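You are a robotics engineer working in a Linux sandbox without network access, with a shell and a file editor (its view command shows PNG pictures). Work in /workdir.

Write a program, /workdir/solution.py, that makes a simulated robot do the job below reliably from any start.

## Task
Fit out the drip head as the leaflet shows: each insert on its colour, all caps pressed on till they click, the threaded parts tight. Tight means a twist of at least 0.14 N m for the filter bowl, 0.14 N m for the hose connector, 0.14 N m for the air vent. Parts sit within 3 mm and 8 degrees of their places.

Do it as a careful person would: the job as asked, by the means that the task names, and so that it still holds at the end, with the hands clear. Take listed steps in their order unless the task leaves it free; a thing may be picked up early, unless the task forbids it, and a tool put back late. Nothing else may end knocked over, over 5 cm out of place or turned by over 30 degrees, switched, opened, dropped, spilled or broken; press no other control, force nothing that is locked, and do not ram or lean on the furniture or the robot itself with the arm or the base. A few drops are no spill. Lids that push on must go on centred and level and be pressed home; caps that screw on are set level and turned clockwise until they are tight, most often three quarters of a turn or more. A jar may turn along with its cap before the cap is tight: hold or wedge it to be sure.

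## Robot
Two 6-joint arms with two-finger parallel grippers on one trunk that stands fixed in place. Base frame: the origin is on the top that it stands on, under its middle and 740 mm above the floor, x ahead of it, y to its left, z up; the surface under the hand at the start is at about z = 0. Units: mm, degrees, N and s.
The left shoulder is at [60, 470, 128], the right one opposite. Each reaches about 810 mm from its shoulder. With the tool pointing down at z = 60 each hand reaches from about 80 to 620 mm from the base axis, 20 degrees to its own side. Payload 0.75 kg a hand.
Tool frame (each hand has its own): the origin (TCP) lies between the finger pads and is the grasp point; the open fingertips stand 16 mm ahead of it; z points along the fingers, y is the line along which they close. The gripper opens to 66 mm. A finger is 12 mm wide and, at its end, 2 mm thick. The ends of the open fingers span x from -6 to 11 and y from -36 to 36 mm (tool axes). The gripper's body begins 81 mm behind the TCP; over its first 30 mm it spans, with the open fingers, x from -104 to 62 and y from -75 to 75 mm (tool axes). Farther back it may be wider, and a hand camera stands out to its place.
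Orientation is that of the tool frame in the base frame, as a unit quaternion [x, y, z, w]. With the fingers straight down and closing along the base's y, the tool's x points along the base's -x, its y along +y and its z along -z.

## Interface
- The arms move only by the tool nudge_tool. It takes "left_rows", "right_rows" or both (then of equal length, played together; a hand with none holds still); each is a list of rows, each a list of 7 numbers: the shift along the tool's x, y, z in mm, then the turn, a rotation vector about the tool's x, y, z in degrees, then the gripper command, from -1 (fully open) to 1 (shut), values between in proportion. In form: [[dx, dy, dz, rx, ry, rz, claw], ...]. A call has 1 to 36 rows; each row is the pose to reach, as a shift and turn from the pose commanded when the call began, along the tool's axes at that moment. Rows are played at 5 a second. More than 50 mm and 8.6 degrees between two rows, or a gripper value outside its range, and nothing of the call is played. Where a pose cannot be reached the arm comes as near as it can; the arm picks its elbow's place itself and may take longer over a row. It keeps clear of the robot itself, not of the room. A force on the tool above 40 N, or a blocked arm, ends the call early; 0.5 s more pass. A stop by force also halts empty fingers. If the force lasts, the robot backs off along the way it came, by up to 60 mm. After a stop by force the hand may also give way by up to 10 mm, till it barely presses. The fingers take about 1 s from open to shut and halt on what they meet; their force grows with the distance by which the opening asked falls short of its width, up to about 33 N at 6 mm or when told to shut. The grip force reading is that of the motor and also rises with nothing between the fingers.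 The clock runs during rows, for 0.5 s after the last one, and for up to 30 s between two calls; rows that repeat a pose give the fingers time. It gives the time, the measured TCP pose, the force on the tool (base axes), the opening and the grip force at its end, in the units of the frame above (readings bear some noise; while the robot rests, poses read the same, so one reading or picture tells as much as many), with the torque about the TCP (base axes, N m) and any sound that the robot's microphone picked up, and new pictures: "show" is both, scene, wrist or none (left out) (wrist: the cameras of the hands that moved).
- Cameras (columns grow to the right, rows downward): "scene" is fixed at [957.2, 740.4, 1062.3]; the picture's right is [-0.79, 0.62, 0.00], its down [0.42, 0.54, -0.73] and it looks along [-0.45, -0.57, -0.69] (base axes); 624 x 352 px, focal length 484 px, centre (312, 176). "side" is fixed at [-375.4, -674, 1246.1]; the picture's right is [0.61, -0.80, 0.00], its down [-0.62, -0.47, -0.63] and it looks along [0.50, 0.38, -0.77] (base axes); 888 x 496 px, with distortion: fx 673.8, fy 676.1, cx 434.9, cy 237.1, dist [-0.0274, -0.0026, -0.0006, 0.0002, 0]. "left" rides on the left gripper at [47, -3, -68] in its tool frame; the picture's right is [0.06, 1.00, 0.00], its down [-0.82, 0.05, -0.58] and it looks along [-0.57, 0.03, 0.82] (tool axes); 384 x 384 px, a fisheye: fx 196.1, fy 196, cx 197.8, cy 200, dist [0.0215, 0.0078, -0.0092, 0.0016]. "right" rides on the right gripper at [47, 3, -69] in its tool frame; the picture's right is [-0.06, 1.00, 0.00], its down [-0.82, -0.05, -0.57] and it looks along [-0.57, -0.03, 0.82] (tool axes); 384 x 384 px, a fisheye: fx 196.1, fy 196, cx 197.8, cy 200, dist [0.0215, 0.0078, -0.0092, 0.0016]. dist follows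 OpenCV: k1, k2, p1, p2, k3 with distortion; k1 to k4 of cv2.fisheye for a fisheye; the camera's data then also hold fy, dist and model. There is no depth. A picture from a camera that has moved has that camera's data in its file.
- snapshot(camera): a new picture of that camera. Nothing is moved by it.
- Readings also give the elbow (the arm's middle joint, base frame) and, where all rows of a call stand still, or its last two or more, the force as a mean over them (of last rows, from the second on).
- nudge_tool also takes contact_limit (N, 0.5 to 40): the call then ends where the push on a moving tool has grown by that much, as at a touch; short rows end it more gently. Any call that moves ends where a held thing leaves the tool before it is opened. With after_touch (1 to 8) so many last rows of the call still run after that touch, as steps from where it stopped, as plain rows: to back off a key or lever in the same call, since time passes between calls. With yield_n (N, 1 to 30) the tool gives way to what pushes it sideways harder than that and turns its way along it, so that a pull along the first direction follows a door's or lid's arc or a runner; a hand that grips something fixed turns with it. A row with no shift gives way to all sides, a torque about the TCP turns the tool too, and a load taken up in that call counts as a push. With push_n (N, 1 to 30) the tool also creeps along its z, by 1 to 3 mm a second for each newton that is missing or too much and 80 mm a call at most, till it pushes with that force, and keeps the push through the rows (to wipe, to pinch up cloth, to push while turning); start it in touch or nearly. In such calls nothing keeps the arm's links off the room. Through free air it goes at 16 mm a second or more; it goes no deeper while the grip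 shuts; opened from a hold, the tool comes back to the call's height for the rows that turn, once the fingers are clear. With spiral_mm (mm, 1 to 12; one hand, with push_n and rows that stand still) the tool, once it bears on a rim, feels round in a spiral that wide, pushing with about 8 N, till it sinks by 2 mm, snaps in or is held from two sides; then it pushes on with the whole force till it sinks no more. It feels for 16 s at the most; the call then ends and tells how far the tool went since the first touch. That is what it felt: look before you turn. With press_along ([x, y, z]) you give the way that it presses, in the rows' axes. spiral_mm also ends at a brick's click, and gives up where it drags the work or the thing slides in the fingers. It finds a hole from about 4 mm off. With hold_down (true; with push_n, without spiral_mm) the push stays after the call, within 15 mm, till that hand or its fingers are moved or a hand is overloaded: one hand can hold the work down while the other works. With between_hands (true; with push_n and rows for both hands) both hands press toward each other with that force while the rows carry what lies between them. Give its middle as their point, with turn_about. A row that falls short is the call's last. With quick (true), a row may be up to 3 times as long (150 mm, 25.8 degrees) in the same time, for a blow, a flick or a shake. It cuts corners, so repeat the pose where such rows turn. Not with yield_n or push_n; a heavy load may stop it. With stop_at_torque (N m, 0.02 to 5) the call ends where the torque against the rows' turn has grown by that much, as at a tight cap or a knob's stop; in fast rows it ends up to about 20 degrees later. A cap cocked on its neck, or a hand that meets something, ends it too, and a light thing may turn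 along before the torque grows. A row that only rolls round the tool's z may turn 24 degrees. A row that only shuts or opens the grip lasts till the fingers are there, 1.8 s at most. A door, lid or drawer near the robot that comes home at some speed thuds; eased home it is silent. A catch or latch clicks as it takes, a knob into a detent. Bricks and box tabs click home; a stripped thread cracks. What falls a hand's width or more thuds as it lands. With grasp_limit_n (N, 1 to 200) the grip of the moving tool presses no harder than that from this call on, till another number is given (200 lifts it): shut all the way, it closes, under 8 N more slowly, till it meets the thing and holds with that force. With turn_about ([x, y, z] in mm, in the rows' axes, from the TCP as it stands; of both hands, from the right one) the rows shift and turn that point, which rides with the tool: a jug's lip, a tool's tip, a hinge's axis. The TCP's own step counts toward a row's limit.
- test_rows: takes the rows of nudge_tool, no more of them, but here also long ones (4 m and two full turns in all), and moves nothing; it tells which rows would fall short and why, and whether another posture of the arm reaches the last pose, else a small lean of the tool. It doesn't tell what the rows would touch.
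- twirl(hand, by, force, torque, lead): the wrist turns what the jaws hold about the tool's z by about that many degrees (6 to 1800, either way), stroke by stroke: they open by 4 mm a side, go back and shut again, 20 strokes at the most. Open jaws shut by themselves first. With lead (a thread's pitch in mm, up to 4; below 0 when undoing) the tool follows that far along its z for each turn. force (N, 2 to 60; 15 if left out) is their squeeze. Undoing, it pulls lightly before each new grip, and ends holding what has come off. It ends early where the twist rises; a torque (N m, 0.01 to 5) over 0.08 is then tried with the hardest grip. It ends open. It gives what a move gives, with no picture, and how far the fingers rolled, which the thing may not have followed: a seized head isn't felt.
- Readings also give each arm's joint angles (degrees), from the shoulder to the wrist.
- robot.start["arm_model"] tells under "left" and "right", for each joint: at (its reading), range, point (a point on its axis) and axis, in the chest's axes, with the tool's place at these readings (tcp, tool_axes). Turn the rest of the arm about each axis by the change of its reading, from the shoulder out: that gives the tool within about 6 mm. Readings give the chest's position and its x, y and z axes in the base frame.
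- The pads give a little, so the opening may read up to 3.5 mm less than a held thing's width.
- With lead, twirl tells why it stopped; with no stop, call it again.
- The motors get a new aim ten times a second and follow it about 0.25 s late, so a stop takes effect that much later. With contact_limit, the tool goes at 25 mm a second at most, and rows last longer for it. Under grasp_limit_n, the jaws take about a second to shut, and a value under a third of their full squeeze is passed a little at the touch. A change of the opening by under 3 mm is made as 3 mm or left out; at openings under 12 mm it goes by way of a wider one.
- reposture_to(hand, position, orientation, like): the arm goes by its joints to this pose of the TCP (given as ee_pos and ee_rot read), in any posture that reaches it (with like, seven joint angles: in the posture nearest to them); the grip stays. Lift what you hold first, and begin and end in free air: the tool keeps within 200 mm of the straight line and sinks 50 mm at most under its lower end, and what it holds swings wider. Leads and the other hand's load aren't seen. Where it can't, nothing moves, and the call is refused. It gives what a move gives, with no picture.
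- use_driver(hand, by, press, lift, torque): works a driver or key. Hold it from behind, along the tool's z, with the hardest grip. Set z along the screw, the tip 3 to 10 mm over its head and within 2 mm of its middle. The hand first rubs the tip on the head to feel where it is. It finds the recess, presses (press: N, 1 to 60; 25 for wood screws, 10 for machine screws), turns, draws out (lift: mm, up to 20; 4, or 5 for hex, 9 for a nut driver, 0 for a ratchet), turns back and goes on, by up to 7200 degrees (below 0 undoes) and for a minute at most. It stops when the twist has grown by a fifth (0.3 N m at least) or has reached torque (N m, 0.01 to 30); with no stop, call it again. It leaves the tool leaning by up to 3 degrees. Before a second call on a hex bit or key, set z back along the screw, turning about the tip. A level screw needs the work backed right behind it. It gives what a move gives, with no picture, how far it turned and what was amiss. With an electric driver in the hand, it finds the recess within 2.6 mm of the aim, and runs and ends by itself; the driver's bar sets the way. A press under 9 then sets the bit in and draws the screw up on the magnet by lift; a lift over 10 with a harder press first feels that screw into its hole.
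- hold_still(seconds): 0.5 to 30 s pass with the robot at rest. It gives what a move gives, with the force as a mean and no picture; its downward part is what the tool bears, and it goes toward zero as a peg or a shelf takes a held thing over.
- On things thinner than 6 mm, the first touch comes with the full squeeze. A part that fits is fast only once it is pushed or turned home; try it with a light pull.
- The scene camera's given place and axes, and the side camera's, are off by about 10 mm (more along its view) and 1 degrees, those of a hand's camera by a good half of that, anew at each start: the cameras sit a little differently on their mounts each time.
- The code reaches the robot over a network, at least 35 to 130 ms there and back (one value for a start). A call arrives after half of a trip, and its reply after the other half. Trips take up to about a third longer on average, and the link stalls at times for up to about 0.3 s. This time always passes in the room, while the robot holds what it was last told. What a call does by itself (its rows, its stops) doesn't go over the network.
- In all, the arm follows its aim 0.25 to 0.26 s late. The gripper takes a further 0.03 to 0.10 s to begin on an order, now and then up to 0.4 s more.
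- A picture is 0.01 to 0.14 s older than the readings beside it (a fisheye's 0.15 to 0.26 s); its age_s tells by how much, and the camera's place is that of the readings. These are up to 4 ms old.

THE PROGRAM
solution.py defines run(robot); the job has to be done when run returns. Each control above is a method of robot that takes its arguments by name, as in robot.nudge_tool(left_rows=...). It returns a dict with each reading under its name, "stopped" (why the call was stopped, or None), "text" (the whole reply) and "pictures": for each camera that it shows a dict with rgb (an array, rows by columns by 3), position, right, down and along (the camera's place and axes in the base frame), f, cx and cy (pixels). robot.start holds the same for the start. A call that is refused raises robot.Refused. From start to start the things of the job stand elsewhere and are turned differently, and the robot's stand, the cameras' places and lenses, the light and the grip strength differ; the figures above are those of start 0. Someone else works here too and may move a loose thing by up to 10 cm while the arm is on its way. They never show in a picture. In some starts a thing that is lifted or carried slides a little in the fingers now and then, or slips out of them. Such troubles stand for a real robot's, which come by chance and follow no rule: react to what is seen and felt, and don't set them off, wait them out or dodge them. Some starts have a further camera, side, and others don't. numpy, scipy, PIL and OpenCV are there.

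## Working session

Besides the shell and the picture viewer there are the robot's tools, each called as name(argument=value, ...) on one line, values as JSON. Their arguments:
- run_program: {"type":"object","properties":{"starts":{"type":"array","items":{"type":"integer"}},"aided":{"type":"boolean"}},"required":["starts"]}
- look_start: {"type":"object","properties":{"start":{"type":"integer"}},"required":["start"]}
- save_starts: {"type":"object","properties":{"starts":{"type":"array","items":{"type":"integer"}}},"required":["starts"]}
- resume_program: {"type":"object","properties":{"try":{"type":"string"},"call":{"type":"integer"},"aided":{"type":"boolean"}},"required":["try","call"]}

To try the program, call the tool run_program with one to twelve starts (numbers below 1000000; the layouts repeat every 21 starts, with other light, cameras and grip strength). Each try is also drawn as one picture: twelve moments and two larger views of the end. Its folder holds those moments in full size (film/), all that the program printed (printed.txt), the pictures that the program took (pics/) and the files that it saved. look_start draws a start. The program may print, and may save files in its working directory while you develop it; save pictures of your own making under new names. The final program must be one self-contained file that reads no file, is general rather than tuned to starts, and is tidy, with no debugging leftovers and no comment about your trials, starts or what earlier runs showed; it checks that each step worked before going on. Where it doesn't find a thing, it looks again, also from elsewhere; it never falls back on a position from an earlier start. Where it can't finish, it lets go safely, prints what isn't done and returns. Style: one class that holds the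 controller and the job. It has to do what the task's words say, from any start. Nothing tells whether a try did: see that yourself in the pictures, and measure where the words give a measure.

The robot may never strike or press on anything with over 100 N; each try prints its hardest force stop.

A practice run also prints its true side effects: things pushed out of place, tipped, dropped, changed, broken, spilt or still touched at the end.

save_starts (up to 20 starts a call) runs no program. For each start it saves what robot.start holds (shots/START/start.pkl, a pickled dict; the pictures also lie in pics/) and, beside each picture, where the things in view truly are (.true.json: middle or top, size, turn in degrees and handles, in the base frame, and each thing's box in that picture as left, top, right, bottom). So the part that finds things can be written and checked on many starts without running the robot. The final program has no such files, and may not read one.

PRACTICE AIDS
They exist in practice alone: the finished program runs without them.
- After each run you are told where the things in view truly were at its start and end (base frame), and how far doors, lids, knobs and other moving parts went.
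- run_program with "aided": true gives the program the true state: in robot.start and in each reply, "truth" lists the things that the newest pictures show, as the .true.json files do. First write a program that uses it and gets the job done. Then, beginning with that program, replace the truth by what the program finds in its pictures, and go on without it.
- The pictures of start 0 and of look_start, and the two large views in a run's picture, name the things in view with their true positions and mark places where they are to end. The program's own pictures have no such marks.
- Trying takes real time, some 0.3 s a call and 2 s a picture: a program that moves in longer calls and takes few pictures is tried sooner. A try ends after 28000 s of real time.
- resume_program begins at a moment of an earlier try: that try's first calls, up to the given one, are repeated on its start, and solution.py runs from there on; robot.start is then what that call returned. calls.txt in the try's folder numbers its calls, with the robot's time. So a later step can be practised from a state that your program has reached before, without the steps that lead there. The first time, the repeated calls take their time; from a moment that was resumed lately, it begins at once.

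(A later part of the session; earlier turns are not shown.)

```bash
cd /workdir; ls; wc -l src/*
```

```text
__pycache__
build.sh
cam.py
core.py
dev.py
devrun.sh
ed.py
exp_base.py
exp_drop.py
fit0.py
kin.py
kin2.py
lib0.py
offline.py
pics
rep.sh
runs
shapefit.py
shots
solution.py
src
src_bak_015
start0
stats.py
t1.py
t10.py
t11.py
t12.py
t13.py
t14.py
t15.py
t16.py
t17.py
t18.py
t19.py
t2.py
t20.py
t21.py
t22.py
t23.py
t24.py
t25.py
t26.py
t27.py
t28.py
t29.py
t3.py
t30.py
t31.py
t32.py
t33.py
t34.py
t35.py
t36.py
t37.py
t38.py
t39.py
t4.py
t40.py
t41.py
t42.py
t43.py
t44.py
t45.py
t46.py
t5.py
t6.py
t7.py
t8.py
t9.py
tmp
  104 src/a_head.py
  382 src/b_math.py
  324 src/c_core.py
   71 src/d_survey.py
  172 src/e_parts.py
  126 src/f_plan.py
  242 src/g_hands.py
  115 src/h_job.py
 1536 total
```

```bash
cd /workdir; cat src/a_head.py src/b_math.py
```

```text
"""Fits out the drip head: inserts, clear caps, blanking caps, filter screen, bowl, connector and vent.

The hand cameras do all the measuring. The drip head serves as the calibration target for the arms' joint
offsets, the fingers as that for the cameras' mounts. Poses are 4 x 4 matrices; units are mm and degrees.
"""
from types import SimpleNamespace as Record

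import cv2
import numpy as np
from scipy.optimize import least_squares
from scipy.spatial.transform import Rotation

HANDS = ("left", "right")
UP = np.array([0.0, 0.0, 1.0])

# The arms: shoulder places, link offsets, joint limits kept by the planner, and how the joints give way.
SHOULDER = {"left": np.array([60.0, 470.0, 128.0]), "right": np.array([60.0, -470.0, 128.0])}
JOINT_SIGN = {"left": np.array([-1, 1, 1, -1, 1, -1]), "right": np.ones(6)}
LINKS = np.array([[0, 0, 0], [59.55, 0, 300], [0, 0, 300], [0, 0, 0], [0, 0, 0], [0, 0, 199.8]])
JOINT_LOW = np.array([-150, -90, 26, -120, 12, -165])
JOINT_HIGH = np.array([150, 64, 151, 120, 121, 165])
ELBOW_ROOM, ELBOW_BENT = 128.0, 54.0
JOINT_SAG = np.array([[0, 0.95, 0, 0, 0, 0], [0, 0.7, 0.33, 0, 0, 0], [0, 0.18, -0.1, 0, 0.21, 0]])
JOINT_PLAY, PLAY_PER_SAG = np.array([0.16, 0.42, 0.25, 0.13, 0.18, 0.14]), np.array([0, 0.57, 0.65, 0, 0, 0])
JOINT_STIFFNESS = np.array([80, 430, 227, 20, 37, 10]) * np.pi / 180
FULL_OPENING = 66.0

# A finger's outline as its hand's camera sees it: (from, to, samples), y counted from the half opening.
FINGER_EDGES = [((14.6, 15.18, -15.53), (8.5, 1.85, 14.5), 20),
                ((7.3, 0.25, 14.16), (2.8, 0.24, 13.57), 6),
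                ((-3.0, 0.48, 8.6), (-24.1, 6.5, -50.1), 30)]
FINGER_SHADE = [[(8.5, 0.2, 15.5), (0, 0.2, 14), (-33, 9, -76), (-20, 30, -95), (20, 70, -85), (28, 70, -62),
                 (22, 31, -51)],
                [(27, 12, -42), (27, 50, -42), (32, 50, -75), (10, 12, -75)]]
PINCH = (3.5, 0.0, 12.0)

# Colours as they look once the table's wood has been balanced to WOOD.
WOOD = np.array([225.0, 172.0, 100.0])
COLOURS = {"board": (205, 150, 90), "grey": (128, 122, 116), "thread": (95, 90, 85), "dark": (60, 55, 50),
           "red": (205, 55, 45), "blue": (50, 90, 170), "yellow": (225, 185, 45), "clear": (185, 175, 150),
           "milky": (200, 190, 175),
           "orange": (215, 100, 35), "green": (55, 135, 55), "mesh": (150, 100, 50)}

# The drip head in its own frame: origin on the table under the middle of the outlets, y toward the filter.
OUTLETS = [(x, y, colour) for x, row in ((-28, ("dark", "blue", "red", "yellow")), (28, ("yellow", "dark", "blue", "red")))
           for y, colour in zip((-75, -25, 25, 75), row)]
SOCKET, STUDS = (0, 143.2), {"connector": (-34, 208.7), "vent": (34, 208.7)}
HEAD_CYLINDERS = ([(x, y, r, z0, z1, c) for x, y, colour in OUTLETS
                   for r, z0, z1, c in ((18.5, 38, 39.1, colour), (13.3, 39.1, 46.1, "dark"), (9.7, 46.1, 55.6, "dark"))]
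                  + [(*SOCKET, 27.9, 12, 38, "grey"), (*SOCKET, 20.4, 38, 48.9, "thread"), (*SOCKET, 5.8, 48.9, 66, "thread")]
                  + [(*stud, 8.8, 36.7, 50, "grey") for stud in STUDS.values()])
HEAD_BOXES = [((-59.7, -101.5, 12), (59.7, 103.4, 38)), ((-50.1, 194.1, 12), (50.1, 223.5, 36.7)),
              ((-9, 100, 16), (9, 200, 34))]

# The loose parts as stacks of cylinders (radius, from, to, colour), upright on the table.
INSERTS, THREADED = ("red", "blue", "yellow"), ("bowl", "connector", "vent")
SHAPES = {**{colour: [(5.8, 0.5, 33.4, colour)] for colour in INSERTS},
          "cap": [(13.2, 0, 28.2, "clear"), (13.4, 28.2, 30.8, "milky"), (2.2, 30.8, 41.5, "milky")],
          "blank": [(13.5, 0, 15.3, "dark")],
          "screen": [(14.6, 0, 6.8, "red"), (13.5, 6.8, 48.4, "mesh"), (14.6, 48.4, 55.2, "red")],
          "bowl": [(27, 0, 14.5, "dark"), (23.9, 14.5, 63, "dark"), (21, 63, 66, "dark")],
          "connector": [(15.6, 0, 17, "orange"), (7.9, 17, 40, "orange"), (6.4, 40, 44, "orange")],
          "vent": [(15.5, 0, 14.5, "green"), (13.7, 14.5, 29, "green"), (10.1, 29, 37, "green"), (4, 37, 41, "green")]}

# Where each part is pinched: the height above its foot, and its width there.
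GRIPS = {**{colour: (25, 12) for colour in INSERTS}, "cap": (22, 27), "blank": (9, 27), "screen": (44, 28),
         "bowl": (52, 48), "connector": (30, 16), "vent": (27, 27)}
TIGHTENING_GRIPS = {**GRIPS, "connector": (12, 31)}
REVERSIBLE = (*INSERTS, "screen")

# By how much the narrow end of a lying part dips.
DIPS = {"connector": 18.5, "vent": 7.0, "bowl": 3.5}

# Angles between the fingers and a part's axis, by how far the part is tipped when it is taken and when it is put down.
SLANTS = {(0, 0): (0, 12, 24, 36, -12, -24), (90, 0): (48, 55, 61, -42, -48), (90, 90): (90, -90, 70, -70, 110, -110),
          (180, 90): (135, 125, 145, -135, -125, -145)}

# The thread's pitch; the wrist's torque (N m) that holds its friction and the twist asked for, and that at a hard stop.
PITCH, TIGHT, HARD_STOP = 3.0, 0.27, 0.36

# Heights of a part's foot on the head: where it first meets its place, and where it is home.
ENTRY = {**{colour: 56 for colour in INSERTS}, "cap": 56, "blank": 56, "screen": 66, "bowl": 53, "connector": 50, "vent": 50}
HOME = {**{colour: 38 for colour in INSERTS}, "cap": 46, "blank": 46, "screen": 38, "bowl": 38, "connector": 37, "vent": 37}

# The leaflet's steps: which part goes where.
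STEPS = ([(colour, (x, y)) for x, y, colour in OUTLETS if colour in INSERTS]
         + [("cap", (x, y)) for x, y, colour in OUTLETS if colour in INSERTS]
         + [("blank", (x, y)) for x, y, colour in OUTLETS if colour not in INSERTS]
         + [("screen", SOCKET), ("bowl", SOCKET), *STUDS.items()])

# The robot's own bases and its camera post, as cylinders on the table.
STANDS = ([(*SHOULDER[hand][:2], radius, 0, top) for hand in HANDS for radius, top in ((104, 20), (62, 190))]
          + [(0, 0, 48, 0, 60), (-5, 0, 35, 0, 130), (-30, 0, 35, 0, 400)])
MAP_CORNER, MAP_CELL, MAP_SIZE = np.array([-150.0, -800.0, 0.0]), 5.0, (190, 300)

# The part of each shape that shows a tint, where that is not all of it.
KINDS_BY_TINT = {"red": ("red", "screen"), "blue": ("blue",), "yellow": ("yellow",), "orange": ("connector",),
                 "green": ("vent",), "grey": ("cap", "blank", "bowl")}
TINTED = {"cap": [(13.4, 26, 31, "milky")], "screen": SHAPES["screen"][2:]}
BOARD = ((-72, -112, 0), (72, 232, 12))

# The wooden rack that stands loose on the table, in its own frame.
RACK_PLATE = ((-71, -47, 0), (71, 47, 10))
RACK_COLLARS = [(x, y, 11, 10, 23) for x in (-50, 0, 50) for y in (-25, 25)]
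def turn(rotvec):
    """Rotation matrix of a rotation vector in degrees."""
    return Rotation.from_rotvec(rotvec, degrees=True).as_matrix()


def rotvec(matrix):
    return Rotation.from_matrix(matrix).as_rotvec(degrees=True)


def pose(position=(0, 0, 0), axes=np.eye(3)):
    position, axes = np.asarray(position, float), np.asarray(axes, float)
    out = np.zeros(np.broadcast_shapes(position.shape[:-1], axes.shape[:-2]) + (4, 4))
    out[..., :3, :3], out[..., :3, 3], out[..., 3, 3] = axes, position, 1
    return out


def step(vector):
    """The pose that a shift and a rotation vector, six numbers in all, stand for."""
    vector = np.asarray(vector, float)
    return pose(vector[..., :3], turn(vector[..., 3:]))


def unstep(matrix):
    return np.concatenate([matrix[..., :3, 3], rotvec(matrix[..., :3, :3])], -1)


def shifted(matrix, shift):
    return pose(matrix[..., :3, 3] + shift, matrix[..., :3, :3])


def carry(matrix, points):
    return np.asarray(points, float) @ matrix[:3, :3].T + matrix[:3, 3]


def unit(vectors):
    return vectors / (np.linalg.norm(vectors, axis=-1, keepdims=True) + 1e-9)


def angle_between(a, b):
    return np.degrees(np.arccos(np.clip(np.sum(unit(a) * unit(b), -1), -1, 1)))


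def axis_turn(axis, degrees):
    """Rotation matrices about y (axis 1) or z (axis 2)."""
    c, s = np.cos(np.radians(degrees)), np.sin(np.radians(degrees))
    i, j = (axis + 1) % 3, (axis + 2) % 3
    out = np.zeros(np.shape(degrees) + (3, 3))
    out[..., axis, axis], out[..., i, i], out[..., j, j], out[..., j, i], out[..., i, j] = 1, c, c, s, -s
    return out


def forward(hand, joints):
    """Tool poses at these joint angles."""
    position, axes = SHOULDER[hand], np.eye(3)
    for k, axis in enumerate((2, 1, 1, 2, 1, 2)):
        axes = axes @ axis_turn(axis, joints[..., k])
        position = position + axes @ LINKS[k]
    return pose(position, axes)


def tool_rates(hand, joints, point=(0, 0, 0)):
    """How far a point of the tool moves for a degree of each joint."""
    places = forward(hand, joints + np.vstack([np.zeros(6), 0.01 * np.eye(6)]))[:, :3] @ (*point, 1)
    return (places[1:] - places[0]) / 0.01


def inverse(hand, tool):
    """Elbow-up joint angles for these tool poses; out of reach, the arm comes out straight."""
    axes = tool[..., :3, :3]
    wrist = tool[..., :3, 3] - LINKS[5, 2] * axes[..., 2] - SHOULDER[hand]
    upper, fore, crank = np.linalg.norm(LINKS[1]), LINKS[2, 2], np.arctan2(LINKS[1, 0], LINKS[1, 2])
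    bend = np.arccos(np.clip((np.sum(wrist ** 2, -1) - upper ** 2 - fore ** 2) / (2 * upper * fore), -1, 1))
    lean = (np.arctan2(np.hypot(wrist[..., 0], wrist[..., 1]), wrist[..., 2])
            - np.arctan2(fore * np.sin(bend), upper + fore * np.cos(bend)))
    waist = np.arctan2(wrist[..., 1], wrist[..., 0])
    rest = np.swapaxes(axis_turn(2, np.degrees(waist)) @ axis_turn(1, np.degrees(lean + bend)), -1, -2) @ axes
    return np.degrees(np.stack([waist, lean - crank, bend + crank, np.arctan2(rest[..., 1, 2], rest[..., 0, 2]),
                                np.arccos(np.clip(rest[..., 2, 2], -1, 1)),
                                np.arctan2(rest[..., 2, 1], -rest[..., 2, 0])], -1))


def slack(joints):
    """How far each joint sags from its aim under the arm's weight, and the half width of its friction play."""
    sag = np.sin(np.radians(np.cumsum(joints[[1, 2, 4]]) + (11.2, 0, 0))) @ JOINT_SAG
    return sag, JOINT_PLAY + PLAY_PER_SAG * np.abs(sag)


def joint_margin(hand, tool):
    """Degrees to the nearest joint limit, or to where the elbow leans too far out to the robot's side."""
    joints = inverse(hand, tool)
    lean = LINKS[1, 2] * np.prod(np.sin(np.radians(joints[..., :2])), -1) * np.sign(SHOULDER[hand][1])
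    return np.minimum(np.minimum(joints - JOINT_LOW, JOINT_HIGH - joints).min(-1), (ELBOW_ROOM - lean) / 3)


def stretch(hand, tool):
    """By how many degrees the elbow is straighter than is good: its friction then reads as a large force on the tool."""
    return np.maximum(ELBOW_BENT - inverse(hand, tool)[..., 2], 0)


def hand_axes(heading, pitch=0.0):
    """Tool axes with the camera looking toward the heading, and the fingers pitched that way from straight down."""
    return axis_turn(2, heading) @ axis_turn(1, 180 - np.asarray(pitch, float))


def level_axes(direction):
    """Axes with z up and x across this direction."""
    return axis_turn(2, np.degrees(np.arctan2(direction[1], direction[0])) + 90)


def bearing(hand, point):
    return np.degrees(np.arctan2(point[1] - SHOULDER[hand][1], point[0] - SHOULDER[hand][0]))


def project(lens, points):
    """Pixels of points given in the frame of a fisheye camera."""
    off_axis = np.hypot(points[..., 0], points[..., 1]) + 1e-9
    theta = np.arctan2(off_axis, points[..., 2])
    scale = theta * np.polyval([*lens["dist"][::-1], 1], theta ** 2) / off_axis
    return points[..., :2] * scale[..., None] * (lens["f"], lens["fy"]) + (lens["cx"], lens["cy"])


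def unproject(lens, pixels):
    flat = (np.asarray(pixels, float) - (lens["cx"], lens["cy"])) / (lens["f"], lens["fy"])
    bent = np.linalg.norm(flat, axis=-1, keepdims=True) + 1e-9
    theta = bent
    for _ in range(4):
        theta = bent / np.polyval([*lens["dist"][::-1], 1], theta ** 2)
    return np.concatenate([flat / bent * np.sin(theta), np.cos(theta)], -1)


def sample(image, pixels):
    """Bilinear values of an image; zero outside it."""
    flat = np.asarray(pixels, np.float32).reshape(-1, 2)
    padded = np.pad(flat, ((0, 1024 - len(flat) % 1024), (0, 0))).reshape(-1, 1024, 2)
    values = cv2.remap(image, padded, None, cv2.INTER_LINEAR).reshape(-1, *image.shape[2:])
    return values[:len(flat)].reshape(pixels.shape[:-1] + image.shape[2:])


def tints(image):
    """Masks of the colours that matter, in a picture balanced on the table's wood."""
    logs = np.log(image + 8)
    warm, golden, light = logs[..., 0] - logs[..., 1], logs[..., 1] - logs[..., 2], image[..., 1]
    excess = golden - np.interp(light, (60, 170, 210, 250), (0.58, 0.51, 0.45, 0.36))
    sallow = cv2.GaussianBlur(golden - warm, (0, 0), 1)
    sallow -= np.maximum(cv2.medianBlur(np.clip(sallow * 250, 0, 255).astype(np.uint8), 71) / 250, 0.26)
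    ruddy = warm > np.maximum(0.22 + 0.4 * golden, 0.4)
    found = {"red": ruddy & (golden < warm - 0.1),
             "orange": ruddy & (golden >= warm - 0.1),
             "yellow": (warm > -0.1) & (warm < 0.42) & (excess > -0.05) & (sallow > np.interp(light, (70, 200), (0.3, 0.1))),
             "green": (warm < -0.12) & (golden > 0.22),
             "blue": (golden < -0.08) & (warm < 0.1)}
    found["blue"] |= grown(found["blue"], 2) & (excess < -0.25) & (warm < 0.22)
    plain = ~np.any(list(found.values()), 0)
    found["grey"] = plain & ((excess < -0.16) | (light < 50))
    found["wood"] = plain & ~found["grey"]
    return found


def cast(eye, rays, cylinders, boxes=()):
    """Distance, index (-1 for none) and whether it is an end face, of the first solid that each ray meets."""
    solids = np.array([c[:5] for c in cylinders], float)
    rays = np.where(np.abs(rays) < 1e-9, 1e-9, rays)
    offset = eye[:2] - solids[:, :2]
    a, b = np.sum(rays[:, :2] ** 2, 1)[:, None], rays[:, :2] @ offset.T
    root = b * b - a * (np.sum(offset ** 2, 1) - solids[:, 2] ** 2)
    wall_in, wall_out = ((-b + s * np.sqrt(np.maximum(root, 0))) / a for s in (-1, 1))
    low, high = ((solids[:, k] - eye[2]) / rays[:, 2:] for k in (3, 4))
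    enter = np.maximum(wall_in, np.minimum(low, high))
    met = (root > 0) & (enter > 0) & (enter < np.minimum(wall_out, np.maximum(low, high)))
    distances, ends = [np.where(met, enter, np.inf)], [enter > wall_in]
    for corners in boxes:
        planes = (np.array(corners)[:, None] - eye) / rays
        enter = planes.min(0).max(1, keepdims=True)
        distances.append(np.where((enter > 0) & (enter < planes.max(0).min(1, keepdims=True)), enter, np.inf))
        ends.append(planes.min(0)[:, 2:] == enter)
    distances, rows = np.hstack(distances), np.arange(len(rays))
    first = distances.argmin(1)
    nearest = distances[rows, first]
    return nearest, np.where(np.isfinite(nearest), first, -1), np.hstack(ends)[rows, first] | np.isinf(nearest)


def edge_points(eye, cylinders, boxes=(), spacing=2.5):
    """Points, tangents and owners' indices along the rims and the sides of solids as seen from the eye."""
    groups = []
    for k, (x, y, radius, z0, z1, _) in enumerate(cylinders):
        around = np.linspace(0, 2 * np.pi, max(20, int(6.3 * radius / spacing)), endpoint=False)
        spokes = np.c_[np.cos(around), np.sin(around), 0 * around]
        groups += [(radius * spokes + (x, y, z), np.cross(UP, spokes), k) for z in ((z0, z1) if z1 - z0 > 2 else (z1,))]
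        graze = np.arccos(min(1, radius / np.hypot(eye[0] - x, eye[1] - y)))
        heights = np.arange(z0 + spacing / 2, z1 - 1, spacing)[:, None] * UP
        for side in np.arctan2(eye[1] - y, eye[0] - x) + np.array([-graze, graze]):
            groups.append((heights + (x + radius * np.cos(side), y + radius * np.sin(side), 0), 0 * heights + UP, k))
    for k, corners in enumerate(boxes):
        rounding = 2.0
        inner = np.array(corners) + [[rounding], [-rounding]]
        for along, side, level in np.ndindex(2, 2, 2):
            run = np.arange(inner[0, along] + 2, inner[1, along] - 2, 1.8 * spacing)
            points, tangents = np.zeros((2, len(run), 3))
            points[:, along], points[:, 1 - along], points[:, 2] = run, inner[side, 1 - along], inner[level, 2]
            tangents[:, along] = 1
            out = unit(np.cross(points - eye, tangents))
            out *= np.sign(out[:, 1 - along] * (side - 0.5) + out[:, 2] * (level - 0.5))[:, None]
            groups.append((points + rounding * out, tangents, len(cylinders) + k))
    return (np.vstack([g[0] for g in groups]), np.vstack([g[1] for g in groups]),
            np.concatenate([np.full(len(g[0]), g[2]) for g in groups]))


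def image_normals(lens, body, points, tangents):
    """Pixels of a body's edge points, and the unit normals of its edges there; the body's pose is in the camera's frame."""
    pixels = project(lens, carry(body, points))
    along = unit(project(lens, carry(body, points + 0.1 * tangents)) - pixels)
    return pixels, along[:, ::-1] * (-1, 1)


def find_steps(image, pixels, normals, contrasts, reach):
    """Offsets along the normals, and weights, of the nearby colour steps most like the expected contrasts."""
    offsets = np.arange(-reach - 1.5, reach + 1.6, 0.5)
    size = np.linalg.norm(contrasts, axis=1)
    profiles = np.sum(sample(image, pixels[:, None] + offsets[:, None] * normals[:, None]) * unit(contrasts)[:, None], 2)
    slopes, offsets = profiles[:, 4:] - profiles[:, :-4], offsets[2:-2]
    best = (slopes * np.exp(-0.5 * (offsets / reach) ** 2))[:, 1:-1].argmax(1) + 1
    before, peak, after = (slopes[np.arange(len(best)), best + k] for k in (-1, 0, 1))
    found = (peak >= before) & (peak >= after) & (peak > np.maximum(0.2 * size, 5))
    return (offsets[best] + 0.25 * (before - after) / np.minimum(before - 2 * peak + after, -1e-6),
            found * np.clip(peak / 30, 0, 1))


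def track(view, body, edges, spread, reaches, pivot=np.eye(4)):
    """Moves a body (posed in the camera's frame) till its edges lie on those of the picture.

    edges(body, reach) gives points, pixels, normals and contrasts. The spread is how far the first pose may be off, as a
    step in the pivot frame, which is given in the body's.
    """
    prior, moved = np.diag(1 / np.asarray(spread, float) ** 2), np.zeros(6)
    before, after = body @ pivot, np.linalg.inv(pivot)
    information, share, count = np.zeros((6, 6)), 0.0, 0
    for reach in reaches:
        points, pixels, normals, contrasts = edges(before @ step(moved) @ after, reach)
        if len(points) < 8:
            return Record(pose=body, information=np.zeros((6, 6)), share=0.0, count=0, moved=0 * moved)
        offsets, strength = find_steps(view.image, pixels, normals, contrasts, reach)
        goals, points = pixels + offsets[:, None] * normals, carry(after, points)
        for _ in range(3):
            trials = before @ step(moved + np.vstack([np.zeros(6), 0.01 * np.eye(6)]))
            misses = np.array([np.sum((project(view.lens, carry(t, points)) - goals) * normals, 1) for t in trials])
            slopes = (misses[1:] - misses[0]) / 0.01
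            weights = strength / (1 + (misses[0] / (reach / 4)) ** 2) / (reach / 2) ** 2
            information = (slopes * weights) @ slopes.T
            moved = moved - np.linalg.solve(information + prior, slopes @ (weights * misses[0]) + prior @ moved)
        fitting = (strength > 0) & (np.abs(misses[0]) < 0.8)
        share, count = fitting.mean(), int(fitting.sum())
    return Record(pose=before @ step(moved) @ after, information=information, share=share, count=count, moved=moved)


def placed(shape, x=0.0, y=0.0, z=0.0):
    """A part's cylinders with its foot at this point."""
    return [(x, y, radius, z + z0, z + z1, colour) for radius, z0, z1, colour in shape]


def silhouette(view, body, shape):
    """The mask of a part that has this pose in the base frame."""
    mask, around = np.zeros(view.image.shape[:2], bool), np.linspace(0, 2 * np.pi, 16, endpoint=False)
    for radius, *ends, _ in shape:
        rims = np.vstack([np.c_[radius * np.cos(around), radius * np.sin(around), z + 0 * around] for z in ends])
        mask |= shadow(view, carry(body, rims))
    return mask


def shadow(view, points):
    """The mask of the convex body round these points."""
    corners = cv2.convexHull(pixels_of(view, points).astype(np.float32))[:, 0]
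    return cv2.fillConvexPoly(np.zeros(view.image.shape[:2], np.uint8), np.round(corners * 8).astype(np.int32), 1, shift=3) > 0


def grown(mask, pixels):
    return cv2.dilate(mask.astype(np.uint8), cv2.getStructuringElement(cv2.MORPH_ELLIPSE, (2 * pixels + 1,) * 2)) > 0


def resting(kind, spot, floor=0.0, tip=0.0, heading=0.0):
    """The pose of a part with its middle over the spot: upright, or tipped by 90 or 180 degrees toward the heading."""
    shape, axes = SHAPES[kind], axis_turn(2, heading) @ axis_turn(1, tip + DIPS.get(kind, 0) * (tip == 90))
    lowest = min(z * axes[2, 2] - radius * abs(axes[2, 0]) for radius, *ends, _ in shape for z in ends)
    return pose((*(spot[:2] - axes[:2, 2] * balance(shape)), floor - lowest), axes)


def headings(kind, spacing):
    """The ways that a lying part of this kind may point."""
    return range(0, 180 if kind in REVERSIBLE else 360, spacing)


def balance(shape):
    """How far above its foot the middle of a shape's outline lies."""
    return sum(r * (z1 * z1 - z0 * z0) for r, z0, z1, _ in shape) / sum(2 * r * (z1 - z0) for r, z0, z1, _ in shape)


def middle(part):
    return carry(part.pose, balance(SHAPES[part.kind]) * UP)


def among(part, parts):
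    return any(part is other for other in parts)


def displacement(kind, old, new):
    """The least motion that takes a part from one pose to the other."""
    centre = balance(SHAPES[kind]) * UP
    axis = -new[:3, 2] if kind in REVERSIBLE and new[:3, 2] @ old[:3, 2] < 0 else new[:3, 2]
    axes = turn(unit(np.cross(old[:3, 2], axis)) * angle_between(old[:3, 2], axis))
    return pose(carry(new, centre) - axes @ carry(old, centre), axes)


def on_level(view, pixels, height):
    """Where the rays of these pixels meet the level of that height."""
    rays = unproject(view.lens, pixels) @ view.camera[:3, :3].T
    return view.camera[:3, 3] + rays * ((height - view.camera[2, 3]) / np.minimum(rays[..., 2], -1e-3))[..., None]


def pixels_of(view, points):
    return project(view.lens, carry(np.linalg.inv(view.camera), points))


def level_grid(view, height, cell, half):
    """A square grid of points at this height under the camera."""
    grid = np.stack(np.meshgrid(*[np.arange(-half, half) * cell] * 2, [0], indexing="ij"), -1)[:, :, 0]
    return grid + (*view.camera[:2, 3], height)


def best_placement(grid, marks, headings):
    """The support for, and the pose on the table of, the pattern whose marks (x, y, map) gather most from their maps."""
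    cell, best = grid[1, 0, 0] - grid[0, 0, 0], (-np.inf, None)
    for heading in headings:
        axes = axis_turn(2, heading)
        support = sum(np.roll(values, np.round(-axes[:2, :2] @ (x, y) / cell).astype(int), (0, 1)) for x, y, values in marks)
        if support.max() > best[0]:
            best = (support.max(), pose(grid[np.unravel_index(support.argmax(), support.shape)] * (1, 1, 0), axes))
    return best


def box_gap(frame, box, points):
    """How far the points are from a box that stands on the table; negative within it."""
    local = carry(np.linalg.inv(frame), points)
    beyond = np.maximum(np.subtract((*box[0][:2], -999), local), local - box[1])
    return np.linalg.norm(np.maximum(beyond, 0), axis=-1) + np.minimum(beyond.max(-1), 0)


def spun(body, degrees):
    """The pose turned about its own z."""
    return body @ pose(np.zeros(np.shape(degrees) + (3,)), axis_turn(2, degrees))


def hand_points(opening):
    """Points on the outside of a hand, and the room that each needs round it."""
    share = np.linspace(0, 1, 12)[:, None, None] ** 1.5
    tip, root = (np.array([(x, y, z) for x in np.linspace(*xs, 4) for y in ys])
                 for xs, ys, z in (((-4, 10), (0, 2.5), 15.5), ((-33, 27), (9, 42), -76)))
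    finger = ((1 - share) * tip + share * root).reshape(-1, 3) + (0, opening / 2, 0)
    rail = [(x, y, z, 10) for x in (-25, 0, 25) for y in np.linspace(-67, 67, 9) for z in (-90, -110)]
    box = [(x, y, z, 8) for x, z in ((-100, -104), (-85, -111), (-70, -118), (-107, -118)) for y in (-15, 0, 15)]
    rest = np.array(rail + box + [(47, 0, -72, 12), (50, 0, -100, 12), (0, 0, -150, 50), (0, 0, -200, 50)])
    return np.vstack([finger, finger * (1, -1, 1), rest[:, :3]]), np.r_[np.zeros(2 * len(finger)), rest[:, 3]]


def tip_of(body):
    """0 for an upright part, 90 for one that lies, 180 for one on its head."""
    return 90 * int(round(angle_between(body[:3, 2], UP) / 90))


def nominal_hold(kind, slant, height):
    """A part's pose in the tool's frame, when pinched at this height with the fingers at this slant to its axis.

    A thin part that is taken from the side lies out toward the fingers' ends, which have to stay above the table.
    """
    axes = axis_turn(1, slant - 180)
    sine, cosine = np.abs(axes[[0, 2], 2])
    outward = max(0, 3.5 * sine + 7 * cosine + 1 - GRIPS[kind][1] / 2) * np.sign(axes[2, 0]) if sine > 0.6 else 0
    pinch = (0.5 if kind in THREADED and slant == 0 else PINCH[0], *PINCH[1:])
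    return pose(pinch + axes @ (outward, 0, -height), axes)


def pinched(hold):
    """The hold as the closing fingers leave it: the part's axis in the plane midway between them."""
    return pose(hold[:3, 3] * (1, 0, 1), axis_turn(1, np.degrees(np.arctan2(hold[0, 2], hold[2, 2]))))
```

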